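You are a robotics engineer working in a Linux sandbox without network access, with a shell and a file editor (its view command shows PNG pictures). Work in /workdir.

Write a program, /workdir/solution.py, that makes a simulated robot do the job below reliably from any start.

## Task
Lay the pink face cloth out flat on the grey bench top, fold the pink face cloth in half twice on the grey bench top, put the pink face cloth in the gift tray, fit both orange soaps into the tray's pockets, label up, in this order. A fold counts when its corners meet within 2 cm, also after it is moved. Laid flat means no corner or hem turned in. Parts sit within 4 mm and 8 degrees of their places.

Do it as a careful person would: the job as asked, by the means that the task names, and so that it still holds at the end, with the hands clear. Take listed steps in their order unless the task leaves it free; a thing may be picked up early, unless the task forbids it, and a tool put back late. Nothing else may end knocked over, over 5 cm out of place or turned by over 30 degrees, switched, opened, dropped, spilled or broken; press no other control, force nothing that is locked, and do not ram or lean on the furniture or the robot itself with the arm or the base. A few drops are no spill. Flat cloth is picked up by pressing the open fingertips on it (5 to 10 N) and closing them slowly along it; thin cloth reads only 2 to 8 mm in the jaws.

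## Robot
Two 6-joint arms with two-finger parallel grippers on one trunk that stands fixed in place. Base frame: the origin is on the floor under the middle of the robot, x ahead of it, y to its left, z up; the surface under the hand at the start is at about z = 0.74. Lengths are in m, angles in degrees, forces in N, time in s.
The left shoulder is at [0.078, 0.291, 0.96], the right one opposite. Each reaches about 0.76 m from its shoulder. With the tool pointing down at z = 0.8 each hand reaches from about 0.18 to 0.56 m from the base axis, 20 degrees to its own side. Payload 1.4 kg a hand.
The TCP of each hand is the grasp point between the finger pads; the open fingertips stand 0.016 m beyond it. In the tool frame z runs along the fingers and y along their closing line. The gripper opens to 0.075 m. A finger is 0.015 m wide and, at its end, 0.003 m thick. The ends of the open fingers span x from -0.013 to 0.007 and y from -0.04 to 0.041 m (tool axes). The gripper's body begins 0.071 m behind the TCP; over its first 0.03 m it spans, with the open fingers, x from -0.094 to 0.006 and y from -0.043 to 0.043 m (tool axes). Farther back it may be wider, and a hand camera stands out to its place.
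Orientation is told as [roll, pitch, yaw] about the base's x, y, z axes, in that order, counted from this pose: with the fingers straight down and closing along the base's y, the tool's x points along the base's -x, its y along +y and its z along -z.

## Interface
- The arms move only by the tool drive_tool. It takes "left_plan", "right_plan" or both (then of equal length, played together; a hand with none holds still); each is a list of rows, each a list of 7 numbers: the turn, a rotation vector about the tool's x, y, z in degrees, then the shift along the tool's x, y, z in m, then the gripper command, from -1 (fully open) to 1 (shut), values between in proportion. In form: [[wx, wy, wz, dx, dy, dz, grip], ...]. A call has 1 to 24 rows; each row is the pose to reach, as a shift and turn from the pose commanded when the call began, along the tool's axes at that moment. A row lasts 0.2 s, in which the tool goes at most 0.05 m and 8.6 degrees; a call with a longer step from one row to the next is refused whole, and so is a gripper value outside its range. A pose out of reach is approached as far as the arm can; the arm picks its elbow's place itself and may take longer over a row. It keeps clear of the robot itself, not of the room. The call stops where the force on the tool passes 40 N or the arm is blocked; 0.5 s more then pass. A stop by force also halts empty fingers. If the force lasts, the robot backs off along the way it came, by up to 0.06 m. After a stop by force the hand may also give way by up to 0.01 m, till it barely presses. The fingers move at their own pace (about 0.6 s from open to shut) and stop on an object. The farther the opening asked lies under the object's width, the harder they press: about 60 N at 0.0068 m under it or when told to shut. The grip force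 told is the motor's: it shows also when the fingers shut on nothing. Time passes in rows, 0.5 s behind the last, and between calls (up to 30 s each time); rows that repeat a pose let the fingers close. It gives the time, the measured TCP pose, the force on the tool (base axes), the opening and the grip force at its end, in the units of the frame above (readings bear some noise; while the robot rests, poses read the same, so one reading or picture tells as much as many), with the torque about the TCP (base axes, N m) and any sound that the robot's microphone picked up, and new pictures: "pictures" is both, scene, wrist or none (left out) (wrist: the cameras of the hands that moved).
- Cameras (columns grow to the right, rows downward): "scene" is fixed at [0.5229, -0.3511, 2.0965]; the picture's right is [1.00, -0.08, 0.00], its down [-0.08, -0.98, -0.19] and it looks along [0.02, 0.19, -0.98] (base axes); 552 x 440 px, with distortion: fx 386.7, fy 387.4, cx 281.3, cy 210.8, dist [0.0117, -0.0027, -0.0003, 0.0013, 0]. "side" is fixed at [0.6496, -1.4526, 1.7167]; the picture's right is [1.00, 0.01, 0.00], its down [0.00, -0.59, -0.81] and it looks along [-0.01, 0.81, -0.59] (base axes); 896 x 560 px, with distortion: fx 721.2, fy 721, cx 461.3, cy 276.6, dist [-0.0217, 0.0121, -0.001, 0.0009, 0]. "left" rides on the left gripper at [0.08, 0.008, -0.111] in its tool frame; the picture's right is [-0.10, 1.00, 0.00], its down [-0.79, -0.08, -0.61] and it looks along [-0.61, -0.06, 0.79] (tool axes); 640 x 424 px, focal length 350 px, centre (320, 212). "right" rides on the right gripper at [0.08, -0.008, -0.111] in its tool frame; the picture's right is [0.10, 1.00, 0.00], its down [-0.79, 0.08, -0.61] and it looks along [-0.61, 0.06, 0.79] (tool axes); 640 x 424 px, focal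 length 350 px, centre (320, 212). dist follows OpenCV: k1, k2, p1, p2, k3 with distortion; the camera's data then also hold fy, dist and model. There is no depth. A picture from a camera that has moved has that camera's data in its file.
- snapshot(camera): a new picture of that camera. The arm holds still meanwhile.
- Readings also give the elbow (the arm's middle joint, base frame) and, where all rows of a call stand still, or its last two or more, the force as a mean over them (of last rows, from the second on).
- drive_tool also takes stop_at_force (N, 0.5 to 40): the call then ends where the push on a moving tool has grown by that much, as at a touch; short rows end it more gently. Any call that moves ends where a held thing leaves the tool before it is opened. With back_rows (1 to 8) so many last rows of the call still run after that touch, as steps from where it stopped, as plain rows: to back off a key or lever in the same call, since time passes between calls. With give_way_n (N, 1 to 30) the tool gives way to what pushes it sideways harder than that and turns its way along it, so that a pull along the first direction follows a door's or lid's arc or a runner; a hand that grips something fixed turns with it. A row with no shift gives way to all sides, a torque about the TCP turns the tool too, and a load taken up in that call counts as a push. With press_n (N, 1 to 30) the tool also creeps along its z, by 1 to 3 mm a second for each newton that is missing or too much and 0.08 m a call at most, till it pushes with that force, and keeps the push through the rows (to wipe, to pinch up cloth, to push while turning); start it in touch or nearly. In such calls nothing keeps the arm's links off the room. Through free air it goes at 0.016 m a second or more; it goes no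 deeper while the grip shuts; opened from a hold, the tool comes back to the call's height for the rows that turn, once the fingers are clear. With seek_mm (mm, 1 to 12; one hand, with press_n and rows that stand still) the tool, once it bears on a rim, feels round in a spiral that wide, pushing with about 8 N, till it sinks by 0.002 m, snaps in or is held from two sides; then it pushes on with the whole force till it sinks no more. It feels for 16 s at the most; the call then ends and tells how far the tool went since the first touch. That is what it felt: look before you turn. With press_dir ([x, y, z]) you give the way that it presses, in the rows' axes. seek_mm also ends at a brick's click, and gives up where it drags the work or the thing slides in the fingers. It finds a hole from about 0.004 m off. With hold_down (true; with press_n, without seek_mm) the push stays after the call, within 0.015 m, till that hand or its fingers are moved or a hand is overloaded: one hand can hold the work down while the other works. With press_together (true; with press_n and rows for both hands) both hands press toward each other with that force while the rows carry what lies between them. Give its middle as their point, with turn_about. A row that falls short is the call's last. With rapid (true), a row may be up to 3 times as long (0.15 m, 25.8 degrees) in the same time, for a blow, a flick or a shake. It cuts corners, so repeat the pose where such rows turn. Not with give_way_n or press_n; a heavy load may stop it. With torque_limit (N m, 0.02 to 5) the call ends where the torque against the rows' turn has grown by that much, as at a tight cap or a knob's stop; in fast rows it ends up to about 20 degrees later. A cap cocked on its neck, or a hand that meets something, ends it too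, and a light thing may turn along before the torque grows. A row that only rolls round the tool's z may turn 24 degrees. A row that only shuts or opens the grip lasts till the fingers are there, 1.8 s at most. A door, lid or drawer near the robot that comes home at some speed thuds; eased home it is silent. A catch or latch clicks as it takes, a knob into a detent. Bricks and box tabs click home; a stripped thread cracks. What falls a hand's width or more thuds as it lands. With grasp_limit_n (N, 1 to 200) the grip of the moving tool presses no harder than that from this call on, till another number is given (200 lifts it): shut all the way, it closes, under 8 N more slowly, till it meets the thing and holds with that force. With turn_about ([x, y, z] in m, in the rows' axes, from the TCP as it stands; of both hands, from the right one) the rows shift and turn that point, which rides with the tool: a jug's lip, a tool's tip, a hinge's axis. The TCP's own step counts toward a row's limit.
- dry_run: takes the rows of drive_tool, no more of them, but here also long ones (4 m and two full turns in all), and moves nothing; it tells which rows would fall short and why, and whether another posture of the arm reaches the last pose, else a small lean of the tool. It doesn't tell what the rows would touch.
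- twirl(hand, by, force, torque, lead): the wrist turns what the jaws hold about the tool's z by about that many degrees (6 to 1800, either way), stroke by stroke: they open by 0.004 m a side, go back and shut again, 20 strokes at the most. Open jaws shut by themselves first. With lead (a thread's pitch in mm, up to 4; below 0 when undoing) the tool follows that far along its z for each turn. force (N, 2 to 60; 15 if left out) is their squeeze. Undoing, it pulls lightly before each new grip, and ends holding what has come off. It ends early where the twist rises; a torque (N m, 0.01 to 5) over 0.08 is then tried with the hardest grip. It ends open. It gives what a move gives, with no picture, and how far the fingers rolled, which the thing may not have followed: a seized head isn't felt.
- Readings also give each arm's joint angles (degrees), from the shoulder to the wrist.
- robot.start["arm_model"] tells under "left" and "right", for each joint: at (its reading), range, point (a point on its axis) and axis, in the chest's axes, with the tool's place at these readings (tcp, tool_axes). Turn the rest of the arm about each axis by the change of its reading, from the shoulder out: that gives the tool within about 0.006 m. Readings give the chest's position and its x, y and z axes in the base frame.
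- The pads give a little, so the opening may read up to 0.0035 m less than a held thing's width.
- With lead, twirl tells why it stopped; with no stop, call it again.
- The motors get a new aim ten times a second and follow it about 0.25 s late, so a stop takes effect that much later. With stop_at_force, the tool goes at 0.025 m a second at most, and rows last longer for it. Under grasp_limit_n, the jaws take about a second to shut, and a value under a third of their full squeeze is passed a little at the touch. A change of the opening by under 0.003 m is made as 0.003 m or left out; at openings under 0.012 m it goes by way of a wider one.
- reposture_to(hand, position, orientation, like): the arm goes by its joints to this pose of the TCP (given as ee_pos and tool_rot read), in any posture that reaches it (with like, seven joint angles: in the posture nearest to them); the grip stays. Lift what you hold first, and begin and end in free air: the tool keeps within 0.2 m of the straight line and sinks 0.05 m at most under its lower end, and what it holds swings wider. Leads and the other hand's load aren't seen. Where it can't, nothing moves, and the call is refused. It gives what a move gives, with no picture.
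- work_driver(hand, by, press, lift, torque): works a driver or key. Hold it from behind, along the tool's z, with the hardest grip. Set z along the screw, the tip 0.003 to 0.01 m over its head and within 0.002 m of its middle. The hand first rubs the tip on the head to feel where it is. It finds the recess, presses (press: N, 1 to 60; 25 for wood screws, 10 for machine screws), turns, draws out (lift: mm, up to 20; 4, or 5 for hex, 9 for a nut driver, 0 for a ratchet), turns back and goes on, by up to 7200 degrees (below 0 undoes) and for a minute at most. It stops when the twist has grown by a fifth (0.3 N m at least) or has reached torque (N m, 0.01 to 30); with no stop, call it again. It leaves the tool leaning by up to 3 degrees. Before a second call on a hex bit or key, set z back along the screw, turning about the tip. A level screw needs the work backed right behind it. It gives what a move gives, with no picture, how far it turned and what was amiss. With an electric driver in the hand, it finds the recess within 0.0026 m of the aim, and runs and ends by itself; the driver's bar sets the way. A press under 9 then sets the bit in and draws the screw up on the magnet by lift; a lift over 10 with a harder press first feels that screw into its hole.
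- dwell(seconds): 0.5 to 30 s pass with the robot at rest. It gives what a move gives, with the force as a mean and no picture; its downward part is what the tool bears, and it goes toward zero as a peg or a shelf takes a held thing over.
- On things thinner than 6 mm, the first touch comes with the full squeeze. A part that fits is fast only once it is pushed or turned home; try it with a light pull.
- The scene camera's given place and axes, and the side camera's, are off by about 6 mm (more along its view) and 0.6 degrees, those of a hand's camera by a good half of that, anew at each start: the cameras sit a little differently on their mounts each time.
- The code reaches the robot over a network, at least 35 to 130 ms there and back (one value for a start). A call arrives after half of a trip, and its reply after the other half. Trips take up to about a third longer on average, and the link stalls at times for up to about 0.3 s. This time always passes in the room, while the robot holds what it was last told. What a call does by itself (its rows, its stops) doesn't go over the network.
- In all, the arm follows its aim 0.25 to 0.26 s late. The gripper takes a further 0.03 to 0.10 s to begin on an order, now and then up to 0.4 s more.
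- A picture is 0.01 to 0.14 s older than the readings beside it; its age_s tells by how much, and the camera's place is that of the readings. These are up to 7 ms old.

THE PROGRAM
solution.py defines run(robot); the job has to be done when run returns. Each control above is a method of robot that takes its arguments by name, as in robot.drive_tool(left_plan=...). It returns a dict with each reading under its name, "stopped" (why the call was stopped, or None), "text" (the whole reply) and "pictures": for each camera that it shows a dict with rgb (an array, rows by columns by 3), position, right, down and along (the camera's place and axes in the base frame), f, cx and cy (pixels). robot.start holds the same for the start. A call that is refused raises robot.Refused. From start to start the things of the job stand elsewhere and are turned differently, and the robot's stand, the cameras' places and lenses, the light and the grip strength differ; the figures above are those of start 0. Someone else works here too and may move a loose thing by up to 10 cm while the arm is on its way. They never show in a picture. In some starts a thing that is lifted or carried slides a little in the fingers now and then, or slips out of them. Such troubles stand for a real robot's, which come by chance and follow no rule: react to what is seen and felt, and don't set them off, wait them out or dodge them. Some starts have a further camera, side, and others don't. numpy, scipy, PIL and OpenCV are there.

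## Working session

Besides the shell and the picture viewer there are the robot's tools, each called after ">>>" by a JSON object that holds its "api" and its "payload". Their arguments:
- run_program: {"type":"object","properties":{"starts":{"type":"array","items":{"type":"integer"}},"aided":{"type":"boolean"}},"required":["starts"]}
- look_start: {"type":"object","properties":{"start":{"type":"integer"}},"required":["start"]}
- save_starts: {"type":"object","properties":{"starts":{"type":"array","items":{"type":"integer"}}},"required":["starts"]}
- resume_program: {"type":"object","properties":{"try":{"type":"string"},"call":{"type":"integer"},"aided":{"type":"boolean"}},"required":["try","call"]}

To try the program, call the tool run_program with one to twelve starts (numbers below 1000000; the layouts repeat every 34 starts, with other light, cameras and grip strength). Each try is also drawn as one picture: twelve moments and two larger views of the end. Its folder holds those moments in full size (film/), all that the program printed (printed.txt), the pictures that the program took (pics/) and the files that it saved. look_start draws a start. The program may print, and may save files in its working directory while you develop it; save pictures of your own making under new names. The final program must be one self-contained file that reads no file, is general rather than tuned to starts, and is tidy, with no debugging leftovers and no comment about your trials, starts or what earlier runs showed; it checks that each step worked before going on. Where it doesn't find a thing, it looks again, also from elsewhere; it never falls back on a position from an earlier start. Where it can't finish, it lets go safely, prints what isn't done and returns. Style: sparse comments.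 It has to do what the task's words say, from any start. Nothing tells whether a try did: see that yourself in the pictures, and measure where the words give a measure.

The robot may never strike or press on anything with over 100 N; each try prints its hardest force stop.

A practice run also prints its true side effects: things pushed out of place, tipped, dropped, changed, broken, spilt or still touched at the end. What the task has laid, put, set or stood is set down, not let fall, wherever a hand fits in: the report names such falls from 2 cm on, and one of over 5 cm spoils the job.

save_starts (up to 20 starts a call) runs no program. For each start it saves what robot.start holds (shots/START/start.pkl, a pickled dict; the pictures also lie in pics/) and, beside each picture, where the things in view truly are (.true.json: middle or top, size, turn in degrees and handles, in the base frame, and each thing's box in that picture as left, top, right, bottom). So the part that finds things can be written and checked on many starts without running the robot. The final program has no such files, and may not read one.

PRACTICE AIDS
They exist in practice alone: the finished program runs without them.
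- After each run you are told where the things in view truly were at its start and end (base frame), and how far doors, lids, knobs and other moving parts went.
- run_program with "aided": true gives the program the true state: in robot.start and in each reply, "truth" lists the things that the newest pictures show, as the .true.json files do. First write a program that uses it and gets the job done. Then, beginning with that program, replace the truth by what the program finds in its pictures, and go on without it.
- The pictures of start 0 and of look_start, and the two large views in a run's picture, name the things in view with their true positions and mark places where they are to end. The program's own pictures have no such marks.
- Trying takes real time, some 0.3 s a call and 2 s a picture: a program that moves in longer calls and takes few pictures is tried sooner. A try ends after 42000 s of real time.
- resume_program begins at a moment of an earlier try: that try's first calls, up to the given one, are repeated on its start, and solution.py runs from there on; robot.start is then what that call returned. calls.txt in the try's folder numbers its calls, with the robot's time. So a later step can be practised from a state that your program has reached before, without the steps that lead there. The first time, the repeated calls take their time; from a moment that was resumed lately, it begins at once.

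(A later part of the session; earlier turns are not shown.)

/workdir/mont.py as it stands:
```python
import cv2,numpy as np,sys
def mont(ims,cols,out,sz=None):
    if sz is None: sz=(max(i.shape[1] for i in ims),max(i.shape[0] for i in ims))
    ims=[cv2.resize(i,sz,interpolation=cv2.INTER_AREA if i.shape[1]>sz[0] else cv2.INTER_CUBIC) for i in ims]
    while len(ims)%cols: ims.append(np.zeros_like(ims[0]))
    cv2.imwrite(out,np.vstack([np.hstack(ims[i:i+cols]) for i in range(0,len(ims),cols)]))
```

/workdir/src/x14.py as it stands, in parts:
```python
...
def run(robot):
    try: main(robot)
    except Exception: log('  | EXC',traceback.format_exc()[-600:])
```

View /workdir/runs/040_start0/film.png

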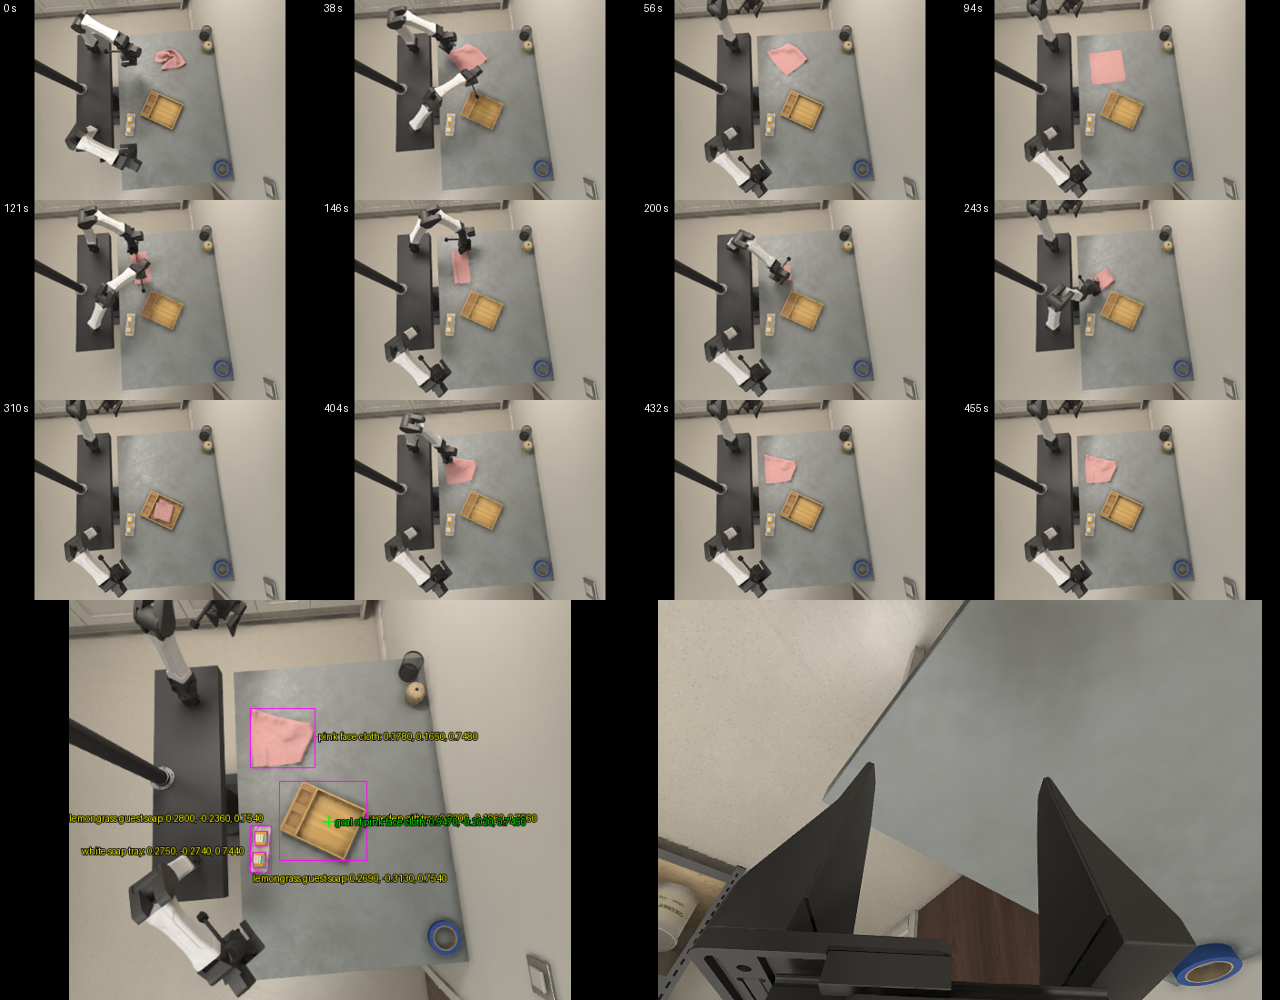

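```bash
cd /workdir; for s in 0 6 7 11 13 14 16 17 20 21 23; do echo == $s; grep -E "^ST (fold|stow|held|square|present)" runs/040_start$s/log.txt | cut -c1-110; done
```

```text
== 0
ST fold1 B-A[2, -4] C-D[8, -7] z [3, 14, 16, 3] A [452, 21] D [432, 288] top 24 t=139
ST fold2 B[2, -5] C[5, -7] D[-4, 8] max=17 z [3, 8, 19, 25] A [452, 24] top 46 t=177
ST present B[5, 2] C[7, 5] D[-8, -4] max=17 z [3, 8, 19, 25] A [-39, 453] top 46 t=190
ST present B[5, 3] C[6, 9] D[-12, 2] max=19 z [3, 8, 19, 26] A [431, -70] top 42 t=214
ST held B[4, 4] C[5, 8] D[-12, 0] max=18 z [3, 8, 19, 25] A [443, -54] top 43 t=243
ST stow B[32, 15] C[40, 12] D[9, 20] max=41 z [2, 7, 20, 33] A [394, -129] top 41 t=262
ST present B[32, 15] C[40, 12] D[9, 20] max=41 z [2, 7, 20, 33] A [394, -129] top 41 t=272
ST held B[27, 17] C[31, 14] D[-1, 21] max=34 z [2, 10, 23, 30] A [414, -117] top 40 t=292
ST stow B[22, 16] C[34, 11] D[-2, 29] max=40 z [7, 18, 27, 36] A [121, -516] top 41 t=310
ST square B[23, 20] C[38, 15] D[6, 34] max=41 z [7, 10, 17, 29] A [121, -517] top 36 t=339
== 6
ST fold1 B-A[-6, -4] C-D[-7, -6] z [3, 13, 17, 3] A [471, -53] D [468, 207] top 21 t=229
ST fold2 B[-4, 0] C[-13, -12] D[-4, 7] max=21 z [3, 9, 19, 25] A [479, -46] top 39 t=268
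ST present B[0, -4] C[12, -12] D[-7, -4] max=21 z [3, 9, 19, 25] A [50, 479] top 39 t=281
ST present B[0, -4] C[11, -11] D[-9, -3] max=22 z [3, 9, 18, 25] A [453, -63] top 37 t=303
ST held B[0, -4] C[10, -9] D[-14, 0] max=26 z [3, 9, 19, 23] A [492, -55] top 41 t=336
ST stow B[6, -3] C[14, -13] D[-15, 0] max=32 z [3, 10, 18, 24] A [467, -78] top 44 t=354
ST present B[6, -3] C[14, -13] D[-15, 0] max=32 z [3, 10, 18, 24] A [467, -78] top 44 t=365
ST present B[4, -3] C[13, -13] D[-16, 1] max=32 z [3, 9, 18, 24] A [429, -100] top 43 t=382
ST held B[5, -4] C[14, -14] D[-14, -1] max=32 z [3, 10, 18, 24] A [462, -84] top 43 t=407
ST stow B[26, -4] C[29, -16] D[13, 2] max=34 z [8, 23, 38, 29] A [493, -286] top 48 t=426
ST square B[26, -3] C[26, -8] D[15, 19] max=29 z [8, 8, 28, 24] A [493, -285] top 42 t=451
== 7
ST fold1 B-A[4, -8] C-D[21, -10] z [3, 11, 5, 3] A [458, 49] D [451, 310] top 24 t=121
ST fold2 B[6, -10] C[19, -16] D[7, 5] max=25 z [3, 8, 10, 25] A [445, 49] top 41 t=158
ST present B[9, 7] C[14, 21] D[-5, 6] max=25 z [3, 8, 10, 25] A [-98, 436] top 41 t=170
ST present B[8, 6] C[15, 21] D[-6, 8] max=25 z [3, 8, 9, 26] A [414, -81] top 39 t=198
ST held B[7, 8] C[12, 21] D[-7, 8] max=24 z [3, 8, 9, 26] A [425, -66] top 42 t=228
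ST stow B[7, 9] C[17, 10] D[-6, 6] max=24 z [3, 8, 15, 26] A [417, -76] top 43 t=247
ST present B[7, 9] C[17, 10] D[-6, 6] max=24 z [3, 8, 15, 26] A [417, -76] top 43 t=258
ST held B[7, 9] C[16, 10] D[-14, 9] max=30 z [3, 8, 14, 27] A [434, -67] top 42 t=277
ST stow B[10, 8] C[22, 3] D[-11, 12] max=35 z [8, 12, 20, 29] A [26, -526] top 45 t=296
ST square B[20, 22] C[34, 21] D[2, 35] max=40 z [7, 8, 12, 20] A [27, -526] top 39 t=321
== 11
ST fold1 B-A[3, -8] C-D[3, -8] z [3, 15, 17, 3] A [462, 13] D [462, 272] top 23 t=104
ST fold2 B[3, -7] C[16, -11] D[8, 2] max=19 z [3, 8, 15, 28] A [470, 12] top 39 t=143
ST present B[7, 2] C[12, 15] D[-1, 8] max=19 z [3, 8, 15, 28] A [15, 470] top 39 t=156
ST present B[8, 3] C[12, 18] D[-2, 12] max=22 z [3, 8, 14, 26] A [451, -102] top 38 t=178
ST held B[8, 2] C[13, 17] D[-2, 13] max=21 z [3, 8, 14, 28] A [479, -105] top 38 t=215
ST stow B[18, 26] C[27, 30] D[2, 39] max=41 z [2, 6, 17, 24] A [453, -103] top 39 t=234
ST present B[18, 26] C[27, 30] D[2, 39] max=41 z [2, 6, 17, 24] A [453, -103] top 39 t=245
ST present B[17, 26] C[26, 31] D[1, 40] max=40 z [2, 6, 17, 25] A [398, -144] top 38 t=264
ST held B[15, 27] C[24, 33] D[-2, 41] max=41 z [2, 6, 17, 24] A [407, -129] top 39 t=285
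ST stow B[25, 21] C[43, 24] D[20, 38] max=50 z [7, 10, 9, 31] A [459, -360] top 45 t=306
ST square B[26, 21] C[43, 23] D[26, 50] max=57 z [7, 8, 9, 18] A [459, -359] top 38 t=330
== 13
ST fold1 B-A[-11, -18] C-D[14, -25] z [3, 13, 6, 3] A [469, 37] D [457, 301] top 24 t=181
ST fold2 B-A[-11, -17] C-D[16, -19] z [3, 13, 8, 3] A [467, 43] D [453, 307] top 24 t=204
ST fold2 B-A[-11, -17] C-D[14, -15] z [3, 13, 10, 3] A [469, 49] D [453, 313] top 23 t=226
ST fold2 B[-11, -16] C[13, -3] D[6, 7] max=29 z [3, 5, 11, 21] A [465, 59] top 42 t=267
ST present B[15, -13] C[4, 13] D[-6, 7] max=29 z [3, 5, 11, 21] A [-17, 468] top 42 t=280
ST present B[14, -12] C[5, 14] D[-7, 13] max=32 z [3, 5, 11, 20] A [426, -77] top 40 t=304
ST held B[15, -10] C[4, 15] D[-7, 12] max=31 z [3, 5, 10, 19] A [423, -66] top 40 t=336
ST stow B[16, 5] C[8, 9] D[-5, 11] max=22 z [2, 17, 27, 29] A [404, -118] top 40 t=354
ST present B[16, 5] C[8, 9] D[-5, 11] max=22 z [2, 17, 27, 29] A [404, -118] top 40 t=365
ST held B[4, -3] C[-3, 2] D[-18, 2] max=22 z [3, 11, 20, 24] A [418, -102] top 41 t=386
ST stow B[26, 14] C[33, 5] D[17, 9] max=33 z [7, 18, 25, 36] A [555, -163] top 50 t=405
ST square B[23, 17] C[29, 14] D[13, 22] max=32 z [7, 13, 23, 31] A [558, -163] top 41 t=425
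== 14
ST fold1 B-A[-7, -11] C-D[8, -14] z [3, 14, 14, 3] A [471, 41] D [462, 304] top 22 t=110
ST fold2 B[-8, -10] C[12, -13] D[6, -3] max=19 z [3, 7, 9, 27] A [464, 43] top 40 t=148
ST present B[10, -8] C[12, 11] D[3, 6] max=19 z [3, 7, 9, 27] A [-52, 466] top 40 t=160
ST present B[11, -7] C[13, 12] D[1, 9] max=19 z [3, 7, 9, 24] A [435, -99] top 37 t=183
ST held B[10, -7] C[12, 12] D[0, 9] max=18 z [3, 8, 9, 24] A [444, -98] top 38 t=212
ST stow B[13, 2] C[19, 10] D[4, 13] max=21 z [3, 5, 13, 24] A [409, -117] top 46 t=231
ST present B[13, 2] C[19, 10] D[4, 13] max=21 z [3, 5, 13, 24] A [409, -117] top 46 t=242
ST held B[13, 5] C[17, 13] D[-1, 13] max=20 z [3, 6, 14, 24] A [406, -98] top 41 t=264
ST stow B[13, 24] C[21, 26] D[-1, 30] max=33 z [7, 13, 30, 34] A [152, -677] top 56 t=284
ST square B[25, 24] C[37, 27] D[23, 38] max=46 z [7, 8, 19, 24] A [175, -663] top 41 t=312
== 16
ST fold1 B-A[0, -10] C-D[3, -14] z [3, 11, 12, 4] A [469, -3] D [456, 264] top 25 t=117
ST fold2 B-A[-1, -10] C-D[3, -9] z [3, 11, 12, 3] A [467, 6] D [456, 271] top 23 t=141
ST fold2 B[-1, -10] C[-1, -12] D[-8, 3] max=17 z [3, 8, 16, 24] A [475, 12] top 38 t=182
ST present B[10, -1] C[12, -1] D[-3, -8] max=17 z [3, 8, 16, 24] A [-16, 475] top 38 t=196
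ST present B[9, 0] C[9, 1] D[-7, -2] max=16 z [3, 8, 17, 26] A [425, -98] top 37 t=220
ST held B[9, 0] C[9, 1] D[-6, -2] max=16 z [3, 8, 16, 26] A [447, -86] top 39 t=251
ST stow B[15, -7] C[20, -10] D[-7, 0] max=30 z [3, 3, 15, 26] A [424, -112] top 44 t=270
ST present B[15, -7] C[20, -10] D[-7, 0] max=30 z [3, 3, 15, 26] A [424, -112] top 44 t=281
ST held B[15, -7] C[20, -10] D[-11, 0] max=32 z [3, 3, 15, 24] A [442, -101] top 44 t=306
ST stow B[19, 20] C[28, 16] D[-3, 25] max=33 z [7, 19, 34, 35] A [404, -541] top 47 t=328
ST square B[20, 21] C[32, 19] D[1, 33] max=38 z [7, 15, 27, 33] A [406, -540] top 44 t=354
== 17
ST fold1 B-A[-9, -7] C-D[-5, -10] z [3, 15, 16, 3] A [495, -24] D [482, 237] top 22 t=112
ST fold2 B[-8, -7] C[5, -6] D[8, 3] max=20 z [3, 10, 19, 26] A [495, -17] top 40 t=152
ST present B[7, -9] C[7, 4] D[-3, 9] max=20 z [3, 10, 19, 26] A [28, 494] top 40 t=166
ST present B[6, -9] C[6, 6] D[-4, 10] max=22 z [3, 9, 18, 25] A [434, -108] top 38 t=188
ST held B[7, -9] C[6, 6] D[-7, 11] max=23 z [3, 9, 18, 23] A [472, -91] top 38 t=217
ST stow B[36, -18] C[42, -11] D[19, 6] max=43 z [3, 3, 11, 19] A [400, -135] top 43 t=236
ST present B[36, -18] C[42, -11] D[19, 6] max=43 z [3, 3, 11, 19] A [400, -135] top 43 t=246
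ST held B[37, -16] C[43, -9] D[20, 7] max=44 z [3, 3, 10, 18] A [439, -128] top 42 t=268
ST stow B[62, -6] C[68, -5] D[39, 20] max=68 z [8, 25, 45, 55] A [618, -273] top 67 t=288
ST square B[68, -46] C[80, -46] D[71, -17] max=92 z [8, 14, 30, 35] A [619, -273] top 55 t=306
== 20
ST fold1 B-A[10, -8] C-D[29, -14] z [3, 20, 5, 4] A [462, 80] D [455, 344] top 29 t=119
ST fold2 B[7, -11] C[11, -9] D[-19, -6] max=31 z [3, 9, 18, 33] A [466, 94] top 40 t=160
ST present B[12, 7] C[9, 11] D[5, -20] max=31 z [3, 9, 18, 33] A [-67, 468] top 40 t=172
ST present B[13, 6] C[9, 13] D[4, -16] max=28 z [3, 9, 15, 30] A [431, -79] top 37 t=195
ST held B[13, 5] C[9, 10] D[-2, -14] max=26 z [3, 8, 16, 32] A [456, -80] top 35 t=227
ST stow B[24, 4] C[24, -7] D[10, -23] max=31 z [3, 7, 16, 23] A [427, -113] top 46 t=246
ST present B[24, 4] C[24, -7] D[10, -23] max=31 z [3, 7, 16, 23] A [427, -113] top 46 t=257
ST held B[23, 3] C[22, -9] D[6, -24] max=32 z [3, 8, 16, 23] A [454, -116] top 43 t=276
ST stow B[9, 14] C[24, -7] D[7, -17] max=31 z [8, 11, 21, 29] A [-258, -397] top 49 t=295
ST square B[7, 21] C[32, 16] D[18, 13] max=36 z [7, 8, 8, 20] A [-258, -395] top 44 t=322
== 21
ST fold1 B-A[-5, -10] C-D[1, -11] z [3, 14, 17, 4] A [449, -5] D [445, 259] top 24 t=129
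ST fold2 B-A[-5, -10] C-D[-3, -8] z [3, 14, 10, 3] A [452, 10] D [445, 272] top 22 t=156
ST fold2 B-A[-5, -8] C-D[-2, -6] z [3, 15, 10, 3] A [451, 20] D [445, 284] top 22 t=184
ST fold2 B[-4, -7] C[12, -7] D[9, 7] max=19 z [3, 9, 18, 20] A [454, 22] top 37 t=222
ST present B[7, -5] C[7, 11] D[-6, 10] max=19 z [3, 9, 18, 20] A [-19, 455] top 37 t=236
ST present B[7, -4] C[8, 11] D[-6, 12] max=21 z [3, 8, 17, 20] A [406, -100] top 36 t=260
ST held B[7, -5] C[9, 11] D[-7, 16] max=24 z [3, 8, 17, 20] A [417, -108] top 37 t=289
ST stow B[12, 2] C[16, 3] D[-11, 18] max=31 z [3, 8, 19, 20] A [407, -75] top 46 t=307
ST present B[12, 2] C[16, 3] D[-11, 18] max=31 z [3, 8, 19, 20] A [407, -75] top 46 t=318
ST held B[11, 4] C[14, 4] D[-17, 16] max=34 z [3, 8, 20, 19] A [405, -58] top 37 t=341
ST stow B[13, -1] C[18, -4] D[-8, 17] max=34 z [8, 14, 38, 24] A [-27, -492] top 52 t=361
ST square B[12, -1] C[16, -5] D[-5, 17] max=31 z [8, 13, 37, 28] A [-26, -491] top 51 t=387
== 23
ST fold1 B-A[19, 6] C-D[20, 1] z [3, 3, 6, 3] A [520, -77] D [510, 191] top 22 t=127
ST fold2 B[22, 5] C[34, -1] D[16, 16] max=34 z [3, 3, 4, 25] A [524, -66] top 39 t=170
ST present B[-4, 23] C[2, 34] D[-15, 17] max=34 z [3, 3, 4, 25] A [82, 521] top 39 t=183
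ST present B[-4, 22] C[1, 34] D[-15, 16] max=34 z [3, 3, 3, 24] A [435, -124] top 38 t=206
ST held B[-1, 23] C[5, 34] D[-18, 25] max=34 z [3, 3, 3, 24] A [483, -134] top 37 t=244
ST stow B[18, 23] C[24, 30] D[-7, 30] max=39 z [2, 3, 12, 26] A [438, -126] top 46 t=265
ST present B[18, 23] C[24, 30] D[-7, 30] max=39 z [2, 3, 12, 26] A [438, -126] top 46 t=275
ST held B[17, 23] C[23, 30] D[-9, 29] max=37 z [2, 3, 13, 26] A [488, -114] top 47 t=297
ST stow B[23, 6] C[26, 15] D[-14, 17] max=40 z [35, 25, 37, 51] A [206, -605] top 58 t=317
ST square B[23, 6] C[26, 15] D[-14, 17] max=40 z [35, 25, 37, 51] A [206, -605] top 58 t=336
```

```bash
cd /workdir; cat vv.py; ls runs/040_start*/view_pack*.pkl | wc -l; python3 vv.py 110 runs/040_start*/view_packR*.pkl
```

```text
import sys,glob,pickle,numpy as np,cv2
from mont import mont
exec(open('src/a_base.py').read()+open('src/b_vision.py').read())
ims=[]
for f in sys.argv[2:]:
    d=pickle.load(open(f,'rb')); v=View(d['pic'])
    if d['mounts']: v.at=v.at+d['pose'][1]@np.median(d['mounts'],0)
    px=v.pixels(d['oc']); c=px.mean(0); S=int(sys.argv[1]); 
    if np.ptp(px,axis=0).max()>200: c=px[np.argmin(np.linalg.norm(d['oc'][:,:2]-d['xy'],axis=1))]
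    x0=int(np.clip(c[0]-S,0,640-2*S)); y0=int(np.clip(c[1]-S*0.75,0,424-1.5*S))
    im=cv2.resize(d['pic']['rgb'][y0:y0+int(1.5*S),x0:x0+2*S],(480,360),interpolation=cv2.INTER_CUBIC)[...,::-1].copy()
    for k,p in zip('ABCD',px): cv2.putText(im,k,tuple(((p-[x0,y0])*240/S+[-4,4]).astype(int)),0,0.4,(255,0,0),1)
    cv2.putText(im,f.split('/')[1][4:]+' '+f.split('view_')[1][:-4],(4,14),0,0.5,(0,0,0),1)
    ims.append(im)
while len(ims)%4: ims.append(ims[0]*0)
cv2.imwrite('v/m0.png',np.vstack([np.hstack(ims[i:i+4]) for i in range(0,len(ims),4)]))
33
```

View /workdir/v/m0.png

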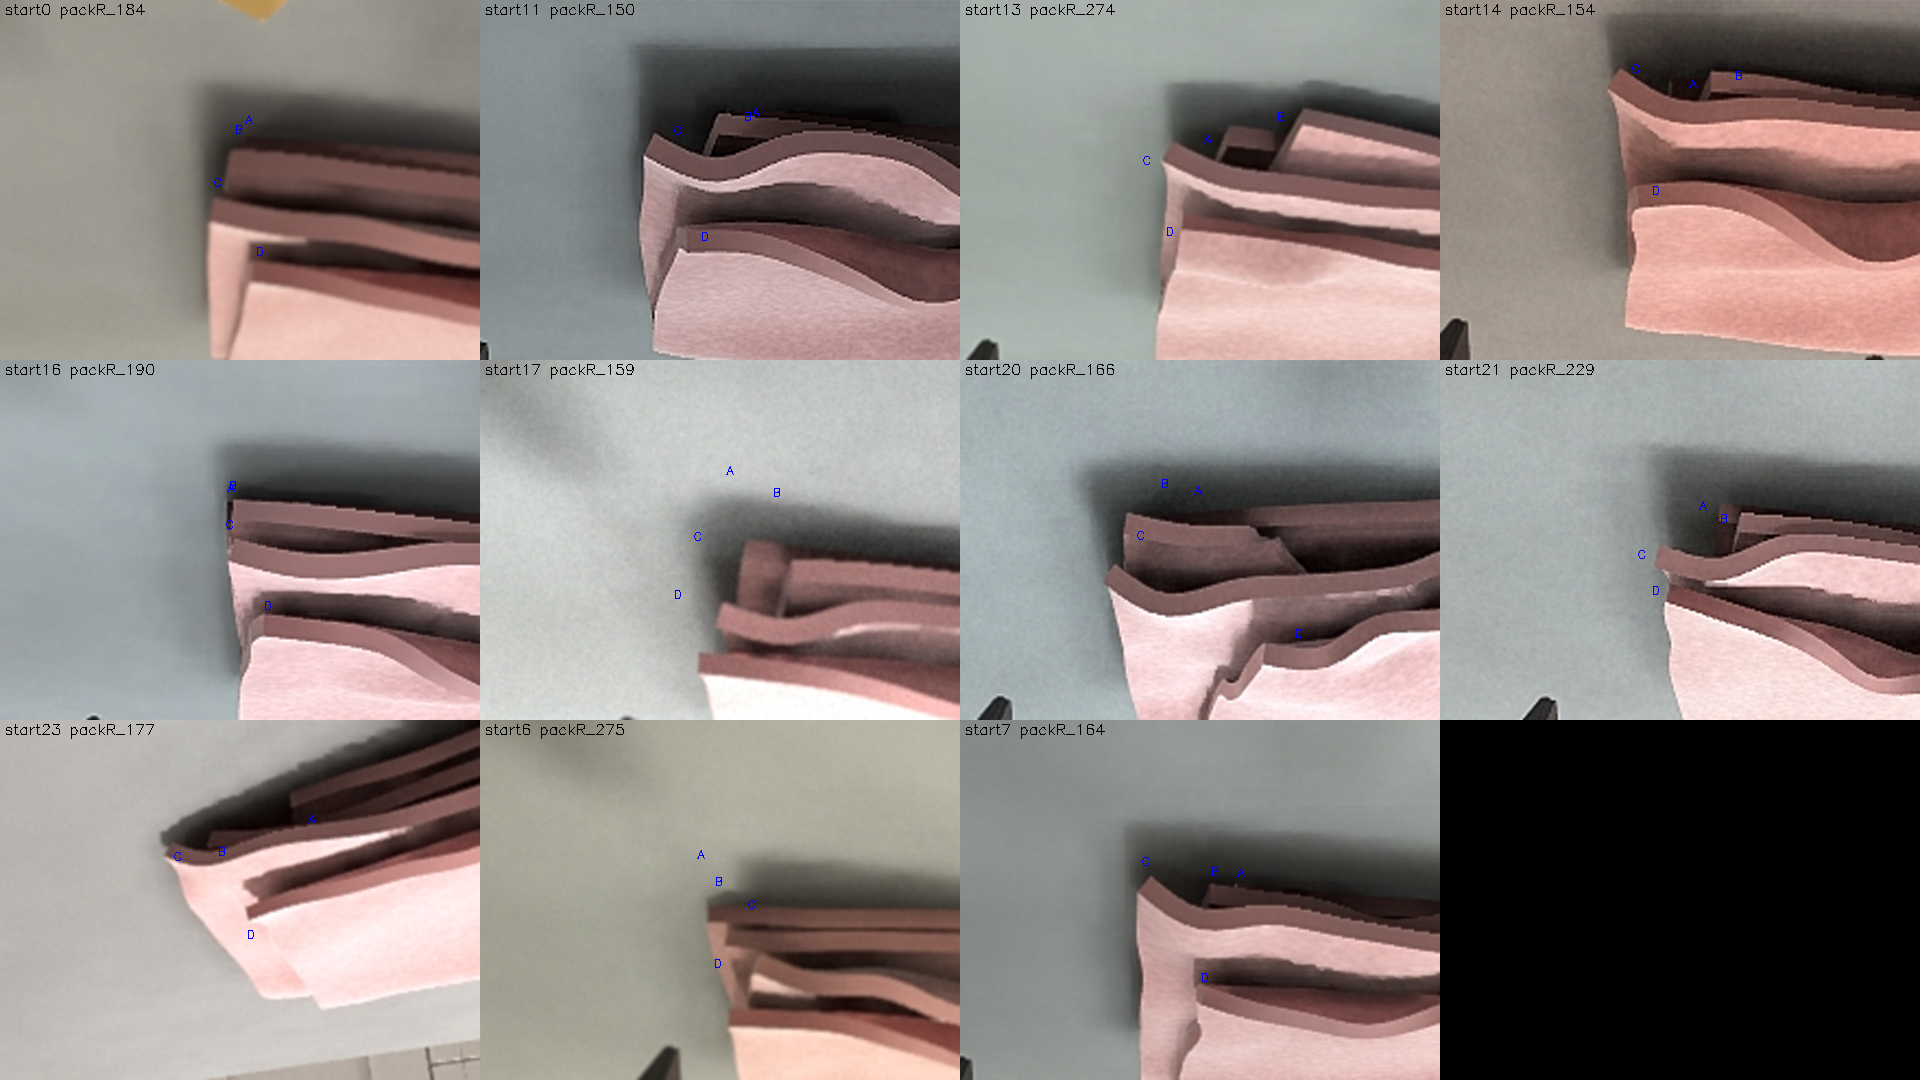

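```bash
cd /workdir; for s in 0 6 7 11 13 14 16 17 20 21 23; do echo == $s; awk '/^FOLD1/{p=1} /^FOLD2/{p=0} p' runs/040_start$s/log.txt | grep -E "gauge|LEVEL|pinch|regrip|BITE|^TR (placed|low|pinned)|^ST" | sed -e 's/p=\[.*F=\[[^]]*\]//' | cut -c1-200 | tr -s ' ' | awk '/gauge|LEVEL| pinch t|regrip/{printf "%s;", $0; next} {print ""; printf "%s", $0}'; echo; done
```

```text
== 0
 gauge l in=3.7 side=4.7 level=-0.6; gauge r in=2.6 side=8.4 level=5.9; LEVEL l layers=1 bench=-1.7 step=2.8 trim=-1.8; LEVEL r layers=1 bench=6.6 step=1.8 trim=-3.3; pinch t=112 l w=0.0051 ff=15.7; pinch t=112 r w=0.0046 ff=14.8;
TR pinch L tip [339, 262, 3] C [340, 274, 9] D [559, 287, 3] sh [-13, 14] | R tip [336, 51, 9] B [328, 18, 4] A [572, 19, 3] sh [-6, 19] top 23BITE l gauged 31 true 46 r gauged 30 true 20;
TR placed L tip [406, 265, 11] C [407, 277, 16] D [449, 286, 4] sh [-24, 26] | R tip [435, 46, 18] B [426, 15, 15] A [460, 19, 3] sh [-3, 23] top 26
TR low L tip [410, 266, 10] C [412, 277, 16] D [455, 285, 3] sh [-24, 26] | R tip [436, 48, 19] B [428, 16, 15] A [461, 20, 3] sh [-3, 23] top 26
TR pinned L tip [423, 268, 12] C [433, 260, 47] D [454, 283, 3] sh [-24, 26] | R tip [447, 41, 21] B [458, 13, 15] A [456, 17, 3] sh [-3, 23] top 47
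ST fold1 B-A[2, -4] C-D[8, -7] z [3, 14, 16, 3] A [452, 21] D [432, 288] top 24 t=139
== 6
 gauge l in=3.1 side=9.5 level=-2.1; gauge r in=7.4 side=8.2 level=7.6; gauge l in=3.7 side=5.4 level=-2.1; gauge r in=6.0 side=8.8 level=7.3; gauge l in=5.2 side=5.3 level=-2.1; gauge r in=5.5 side=7.1 level=7.1; LEVEL l layers=1 bench=-4.2 step=3.8 trim=-0.3; LEVEL r layers=1 bench=8.8 step=0.8 trim=-4.7; pinch t=204 l w=0.0052 ff=13.7; pinch t=204 r w=0.005 ff=14.3;
TR pinch L tip [340, 236, -1] C [343, 249, 9] D [567, 267, 3] sh [-8, -17] | R tip [334, 27, 11] B [327, 0, 4] A [576, 0, 3] sh [-15, -7] top 20BITE l gauged 32 true 41 r gauged 33 true 16;
TR placed L tip [418, 241, 10] C [422, 254, 19] D [456, 263, 3] sh [-25, -3] | R tip [432, 24, 20] B [423, -4, 13] A [470, -5, 3] sh [-2, -2] top 29
TR low L tip [419, 241, 7] C [423, 254, 15] D [455, 263, 3] sh [-25, -3] | R tip [433, 24, 18] B [424, -3, 14] A [471, -4, 3] sh [-2, -2] top 26
TR pinned L tip [430, 242, 10] C [442, 252, 18] D [449, 260, 3] sh [-25, -3] | R tip [450, 23, 24] B [467, -3, 14] A [473, 3, 3] sh [-2, -2] top 20
ST fold1 B-A[-6, -4] C-D[-7, -6] z [3, 13, 17, 3] A [471, -53] D [468, 207] top 21 t=229
== 7
 gauge l in=-0.5 side=-4.5 level=2.5; gauge r in=-5.9 side=4.6 level=4.0; LEVEL l layers=1 bench=2.9 step=1.3 trim=-4.0; LEVEL r layers=1 bench=4.0 step=1.8 trim=-3.3; pinch t=95 l w=0.004 ff=17.9; pinch t=95 r w=0.0036 ff=49.9;
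TR pinch L tip [335, 223, 5] C [329, 243, 9] D [578, 257, 3] sh [-5, -7] | R tip [337, 23, 7] B [335, 0, 16] A [576, -12, 3] sh [1, 0] top 18BITE l gauged 26 true 16 r gauged 21 true 24;
TR placed L tip [434, 223, 14] C [427, 241, 20] D [468, 260, 3] sh [-2, 1] | R tip [453, 14, 19] B [452, -9, 29] A [469, -8, 3] sh [3, 0] top 29
TR low L tip [435, 223, 12] C [428, 241, 18] D [469, 260, 3] sh [-2, 1] | R tip [455, 14, 16] B [453, -9, 26] A [465, -9, 3] sh [3, 0] top 26
TR pinned L tip [454, 224, 18] C [463, 220, 54] D [485, 253, 3] sh [-2, 1] | R tip [466, 10, 19] B [460, -15, 11] A [461, -6, 3] sh [3, 0] top 54
ST fold1 B-A[4, -8] C-D[21, -10] z [3, 11, 5, 3] A [458, 49] D [451, 310] top 24 t=121
== 11
 gauge l in=-0.7 side=-1.0 level=1.3; gauge r in=3.7 side=3.6 level=4.5; LEVEL l layers=1 bench=2.1 step=0.9 trim=-4.5; LEVEL r layers=1 bench=7.0 step=-0.3 trim=-6.3; pinch t=78 l w=0.0042 ff=13.4; pinch t=78 r w=0.0046 ff=13.6;
TR pinch L tip [343, 243, 3] C [334, 260, 8] D [581, 269, 3] sh [3, -2] | R tip [342, 33, 7] B [333, 4, 4] A [574, 0, 3] sh [-3, 7] top 17BITE l gauged 26 true 17 r gauged 31 true 24;
TR placed L tip [436, 240, 13] C [428, 257, 18] D [468, 273, 3] sh [-3, 5] | R tip [439, 26, 19] B [429, -2, 16] A [464, 5, 3] sh [5, 8] top 27
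TR low L tip [437, 240, 10] C [429, 257, 15] D [467, 274, 3] sh [-3, 5] | R tip [441, 28, 18] B [432, -1, 15] A [467, 8, 3] sh [5, 8] top 25
TR pinned L tip [454, 243, 16] C [471, 261, 17] D [470, 269, 3] sh [-3, 5] | R tip [456, 25, 21] B [465, 3, 15] A [464, 11, 3] sh [5, 8] top 22
ST fold1 B-A[3, -8] C-D[3, -8] z [3, 15, 17, 3] A [462, 13] D [462, 272] top 23 t=104
== 13
 gauge l in=8.6 side=0.6 level=1.0; gauge r in=-1.4 side=-0.7 level=1.6; gauge l in=-5.4 side=-4.1 level=1.2; gauge r in=2.6 side=0.5 level=1.3; LEVEL l layers=1 bench=0.4 step=2.5 trim=-2.2; LEVEL r layers=1 bench=2.2 step=2.0 trim=-2.9; pinch t=155 l w=0.0039 ff=6.8; pinch t=155 r w=0.0045 ff=13.4;
TR pinch L tip [345, 255, 4] C [345, 276, 18] D [577, 291, 3] sh [-1, -7] | R tip [346, 42, 4] B [341, 27, 5] A [583, 23, 3] sh [-2, -5] top 18BITE l gauged 22 true 32 r gauged 30 true 23;
TR placed L tip [444, 245, 15] C [444, 262, 30] D [472, 282, 3] sh [-7, -6] | R tip [433, 21, 16] B [428, 6, 18] A [471, 17, 3] sh [-6, -15] top 30
TR low L tip [444, 245, 13] C [444, 262, 29] D [472, 282, 3] sh [-7, -6] | R tip [436, 22, 15] B [430, 7, 17] A [473, 19, 3] sh [-6, -15] top 29
TR pinned L tip [461, 249, 17] C [457, 261, 19] D [470, 284, 3] sh [-7, -6] | R tip [450, 17, 16] B [459, 3, 15] A [470, 20, 3] sh [-6, -15] top 24
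ST fold1 B-A[-11, -18] C-D[14, -25] z [3, 13, 6, 3] A [469, 37] D [457, 301] top 24 t=181
== 14
 gauge l in=-2.7 side=-1.6 level=1.6; gauge r in=2.0 side=4.0 level=3.8; LEVEL l layers=1 bench=2.2 step=1.1 trim=-4.3; LEVEL r layers=1 bench=4.4 step=2.0 trim=-3.0; pinch t=84 l w=0.0063 ff=24.9; pinch t=84 r w=0.0046 ff=9.4;
TR pinch L tip [343, 245, 3] C [331, 263, 6] D [581, 279, 3] sh [9, 3] | R tip [356, 37, 7] B [346, 14, 3] A [587, 11, 3] sh [11, 10] top 16BITE l gauged 24 true 15 r gauged 29 true 24;
TR placed L tip [441, 240, 16] C [431, 259, 20] D [474, 276, 3] sh [2, 8] | R tip [444, 23, 15] B [434, -1, 13] A [475, 8, 3] sh [8, 9] top 28
TR low L tip [444, 240, 13] C [434, 259, 17] D [476, 279, 3] sh [2, 8] | R tip [448, 26, 16] B [438, 1, 13] A [479, 11, 3] sh [8, 9] top 27
TR pinned L tip [464, 241, 16] C [476, 250, 40] D [488, 272, 3] sh [2, 8] | R tip [462, 23, 19] B [466, 0, 19] A [476, 11, 3] sh [8, 9] top 40
ST fold1 B-A[-7, -11] C-D[8, -14] z [3, 14, 14, 3] A [471, 41] D [462, 304] top 22 t=110
== 16
 gauge l in=-2.2 side=2.3 level=-0.6; gauge r in=0.7 side=4.4 level=5.6; LEVEL l layers=1 bench=-2.1 step=3.1 trim=-1.3; LEVEL r layers=1 bench=6.3 step=1.3 trim=-4.0; pinch t=90 l w=0.0036 ff=17.1; pinch t=90 r w=0.0036 ff=54.1;
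TR pinch L tip [337, 229, 1] C [335, 243, 7] D [572, 261, 4] sh [2, -14] | R tip [339, 21, 8] B [335, -10, 4] A [580, -8, 3] sh [1, -1] top 16BITE l gauged 25 true 28 r gauged 28 true 20;
TR placed L tip [439, 220, 11] C [437, 233, 16] D [470, 252, 4] sh [1, -11] | R tip [444, 4, 16] B [440, -24, 14] A [472, -17, 3] sh [5, -9] top 27
TR low L tip [441, 219, 9] C [439, 233, 14] D [472, 250, 4] sh [1, -11] | R tip [445, 4, 14] B [442, -24, 12] A [474, -16, 3] sh [5, -9] top 27
TR pinned L tip [459, 224, 13] C [479, 231, 13] D [477, 244, 4] sh [1, -11] | R tip [459, -2, 20] B [469, -29, 13] A [469, -20, 3] sh [5, -9] top 26
ST fold1 B-A[0, -10] C-D[3, -14] z [3, 11, 12, 4] A [469, -3] D [456, 264] top 25 t=117
== 17
 gauge l in=-1.6 side=-1.3 level=1.3; gauge r in=5.9 side=11.3 level=9.0; gauge l in=-1.7 side=-2.1 level=1.2; gauge r in=4.6 side=10.1 level=9.1; gauge l in=11.5 side=0.5 level=1.2; gauge r in=4.9 side=10.1 level=8.8; LEVEL l layers=1 bench=1.1 step=1.8 trim=-3.2; LEVEL r layers=1 bench=11.8 step=0.3 trim=-5.5; pinch t=85 l w=0.0062 ff=16.3; pinch t=85 r w=0.0051 ff=11.8;
TR pinch L tip [366, 226, 3] C [356, 246, 5] D [598, 254, 3] sh [7, -8] | R tip [351, 31, 13] B [347, -4, 4] A [594, -15, 3] sh [-8, 9] top 16BITE l gauged 38 true 23 r gauged 32 true 18;
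TR placed L tip [439, 222, 13] C [428, 240, 16] D [484, 253, 3] sh [8, -2] | R tip [454, 20, 21] B [447, -13, 14] A [495, -13, 3] sh [13, 10] top 26
TR low L tip [440, 222, 11] C [428, 240, 14] D [484, 253, 3] sh [8, -2] | R tip [456, 21, 19] B [449, -12, 13] A [497, -11, 3] sh [13, 10] top 25
TR pinned L tip [458, 223, 15] C [472, 238, 28] D [487, 249, 4] sh [8, -2] | R tip [471, 22, 26] B [485, -17, 17] A [496, -10, 3] sh [13, 10] top 28
ST fold1 B-A[-9, -7] C-D[-5, -10] z [3, 15, 16, 3] A [495, -24] D [482, 237] top 22 t=112
== 20
 gauge l in=-1.1 side=-1.1 level=1.9; gauge r in=4.3 side=7.5 level=5.1; LEVEL l layers=1 bench=1.8 step=1.8 trim=-3.3; LEVEL r layers=1 bench=6.0 step=1.8 trim=-3.2; pinch t=92 l w=0.0042 ff=11.7; pinch t=92 r w=0.0036 ff=54.5;
TR pinch L tip [339, 256, 4] C [332, 274, 3] D [578, 288, 5] sh [7, 3] | R tip [350, 56, 9] B [342, 19, 5] A [580, 20, 3] sh [12, 14] top 16BITE l gauged 26 true 20 r gauged 32 true 27;
TR placed L tip [437, 254, 13] C [430, 271, 13] D [483, 285, 5] sh [9, 14] | R tip [453, 44, 21] B [445, 10, 19] A [475, 20, 3] sh [24, 12] top 29
TR low L tip [440, 254, 12] C [433, 271, 13] D [486, 285, 5] sh [9, 14] | R tip [454, 44, 19] B [446, 10, 17] A [476, 21, 3] sh [24, 12] top 27
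TR pinned L tip [457, 261, 15] C [455, 247, 51] D [499, 288, 4] sh [9, 14] | R tip [471, 25, 15] B [479, 16, 19] A [470, 25, 3] sh [24, 12] top 51
ST fold1 B-A[10, -8] C-D[29, -14] z [3, 20, 5, 4] A [462, 80] D [455, 344] top 29 t=119
== 21
 gauge l in=-8.7 side=1.4 level=1.9; gauge r in=5.0 side=-0.8 level=-0.4; gauge l in=7.4 side=-2.7 level=2.2; gauge r in=1.7 side=-0.3 level=-0.3; gauge l in=4.6 side=-2.1 level=2.0; gauge r in=0.4 side=1.4 level=-0.2; LEVEL l layers=1 bench=2.8 step=0.9 trim=-4.6; LEVEL r layers=1 bench=-1.1 step=2.8 trim=-1.7; pinch t=102 l w=0.004 ff=58.1; pinch t=102 r w=0.004 ff=22.5;
TR pinch L tip [332, 231, 4] C [325, 252, 6] D [572, 252, 5] sh [-12, -5] | R tip [328, 15, 2] B [329, 1, 6] A [563, -15, 3] sh [-19, -11] top 18BITE l gauged 32 true 19 r gauged 27 true 30;
TR placed L tip [419, 223, 15] C [412, 242, 16] D [456, 253, 5] sh [-15, -6] | R tip [418, -4, 10] B [419, -17, 14] A [451, -13, 3] sh [-28, -14] top 28
TR low L tip [421, 223, 14] C [414, 243, 15] D [456, 254, 5] sh [-15, -6] | R tip [420, -3, 10] B [421, -16, 15] A [453, -11, 3] sh [-28, -14] top 26
TR pinned L tip [433, 227, 17] C [445, 245, 19] D [447, 257, 4] sh [-15, -6] | R tip [433, -7, 12] B [444, -18, 14] A [450, -8, 3] sh [-28, -14] top 23
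ST fold1 B-A[-5, -10] C-D[1, -11] z [3, 14, 17, 4] A [449, -5] D [445, 259] top 24 t=129
== 23
 gauge l in=-4.7 side=4.5 level=0.7; gauge r in=9.7 side=7.1 level=12.4; gauge l in=4.9 side=0.5 level=0.3; gauge r in=9.5 side=8.9 level=12.6; gauge l in=-1.8 side=1.8 level=0.4; gauge r in=-9.8 side=14.0 level=12.3; LEVEL l layers=1 bench=-0.3 step=2.4 trim=-2.4; LEVEL r layers=1 bench=15.1 step=0.3 trim=-5.5; pinch t=98 l w=0.0043 ff=9.4; pinch t=98 r w=0.0035 ff=52.2;
TR pinch L tip [342, 215, 3] C [336, 232, 9] D [573, 254, 3] sh [1, -27] | R tip [362, 45, 16] B [366, -12, 15] A [591, -14, 3] sh [24, 11] top 19BITE l gauged 25 true 28 r gauged 17 true 40;
TR placed L tip [435, 241, 13] C [428, 256, 19] D [472, 275, 3] sh [-7, 11] | R tip [500, 64, 27] B [507, 27, 23] A [510, 11, 3] sh [47, 36] top 29
TR low L tip [436, 241, 11] C [430, 255, 18] D [473, 275, 3] sh [-7, 11] | R tip [501, 65, 27] B [508, 27, 23] A [511, 11, 3] sh [47, 36] top 27
TR pinned L tip [449, 247, 14] C [445, 240, 51] D [481, 273, 3] sh [-7, 11] | R tip [520, 57, 31] B [534, 19, 30] A [524, 9, 3] sh [47, 36] top 51
ST fold1 B-A[19, 6] C-D[20, 1] z [3, 3, 6, 3] A [520, -77] D [510, 191] top 22 t=127
```

```bash
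cd /workdir; cat al.py; for s in 20 7 14 0 11 16; do echo $s; grep -n "" runs/040_start$s/calls.txt | awk 'NR>55 && NR<135' | grep -i -E "wrist|snapshot" | cut -c1-70 | head -3 >/dev/null; ls runs/040_start$s/pics | grep -E "(left|scene).png" | tr '\n' ' ' | sed 's/.png//g' | cut -c1-420; echo; done; head -5 runs/040_start20/calls.txt | cut -c1-200
```

```text
import cv2,sys,glob
from mont import mont
d='runs/'+sys.argv[1]; fs=sorted(glob.glob(f'{d}/pics/*_{sys.argv[2]}.png')); a,b=int(sys.argv[3]),int(sys.argv[4]); fs=fs[a:b if b else None]; ims=[]
for f in fs:
    im=cv2.imread(f)[::-1,::-1].copy(); cv2.putText(im,f.split('/')[-1][:3],(3,24),0,0.8,(0,0,255),2); ims.append(im)
mont(ims,4,'v/m0.png',(400,265))
20
000_left 000_scene 003_scene 005_left 009_left 022_scene 026_left 030_left 048_scene 050_left 055_left 061_left 064_left 065_scene 070_left 074_left 080_left 082_left 084_left 086_left 094_scene 096_left 100_left 106_left 109_left 116_left 120_left 123_left 125_left 127_left 129_left 136_scene 145_left 150_left 163_scene 165_left 200_scene 202_left 236_scene 260_scene 283_scene 285_left 288_left 301_scene 304_left 30

7
000_left 000_scene 003_scene 005_left 009_left 022_scene 026_left 032_left 050_scene 054_left 059_left 065_left 068_left 069_scene 074_left 078_left 084_left 086_left 088_left 090_left 098_scene 100_left 103_left 109_left 112_left 119_left 123_left 126_left 128_left 130_left 132_left 139_scene 150_left 153_left 166_scene 168_left 202_scene 204_left 238_scene 261_scene 275_scene 

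14
000_left 000_scene 003_scene 005_left 009_left 022_scene 026_left 030_left 048_scene 052_left 057_left 063_left 066_left 067_scene 073_left 076_left 082_left 084_left 086_left 089_left 096_scene 098_left 101_left 107_left 110_left 117_left 121_left 124_left 126_left 128_left 131_left 138_scene 147_left 151_left 164_scene 166_left 199_scene 201_left 237_scene 262_scene 285_scene 287_left 291_left 303_scene 305_left 31

0
000_left 000_scene 003_scene 005_left 011_left 024_scene 028_left 031_left 042_scene 046_left 051_left 070_scene 074_left 078_left 084_left 087_left 088_scene 093_left 097_left 102_left 104_left 107_left 109_left 116_scene 118_left 121_left 127_left 129_left 137_left 140_left 145_left 147_left 149_left 151_left 158_scene 168_left 174_left 187_scene 189_left 221_scene 223_left 257_scene 280_scene 304_scene 306_left 31

11
000_left 000_scene 003_scene 005_left 010_left 023_scene 027_left 033_left 050_scene 054_left 059_left 065_left 068_left 069_scene 074_left 078_left 084_left 086_left 088_left 090_left 098_scene 100_left 103_left 109_left 112_left 119_left 123_left 127_left 129_left 132_left 134_left 141_scene 152_left 155_left 168_scene 170_left 211_scene 213_left 218_left 223_left 236_scene 268_scene 291_scene 312_scene 314_left 31

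16
000_left 000_scene 003_scene 005_left 009_left 022_scene 028_left 032_left 050_scene 054_left 058_left 064_left 067_left 068_scene 073_left 077_left 083_left 085_left 087_left 089_left 097_scene 099_left 102_left 108_left 111_left 122_scene 124_left 127_left 133_left 135_left 143_left 146_left 151_left 153_left 155_left 157_left 164_scene 174_left 177_left 191_scene 193_left 227_scene 229_left 269_scene 294_scene 317

1 0.2 s dry_run
2 3.6 s drive_tool
3 3.7 s snapshot
4 4.4 s dry_run
5 7.5 s drive_tool
```

```bash
cd /workdir; cat > mm.py <<'E'
import cv2,sys
from mont import mont
ims=[]
for a in sys.argv[2:]:
    run,*ns=a.split(',')
    for n in ns:
        import glob
        f=glob.glob(f'runs/{run}/pics/{n}*.png')[0]; im=cv2.imread(f)
        if 'scene' in f:
            import numpy as np
            h=cv2.cvtColor(im,cv2.COLOR_BGR2LAB)[...,1].astype(int); h=cv2.blur(h.astype(np.float32),(15,15)); y,x=np.unravel_index(h.argmax(),h.shape)
            im=cv2.resize(cv2.getRectSubPix(im,(150,100),(float(x),float(y))),(640,424),interpolation=cv2.INTER_CUBIC)
        elif 'side' not in f: im=im[::-1,::-1].copy()
        cv2.putText(im,run[4:]+' '+n,(3,24),0,0.8,(0,0,255),2); ims.append(im)
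mont(ims,int(sys.argv[1]),'v/m0.png',(400,265))
E
python3 mm.py 4 040_start20,064_l,084_l,086_l,094_s 040_start7,068_l,088_l,090_l,098_s 040_start14,066_l,086_l,089_l,096_s 040_start11,068_l,088_l,090_l,098_s
```

```text
(no output)
```

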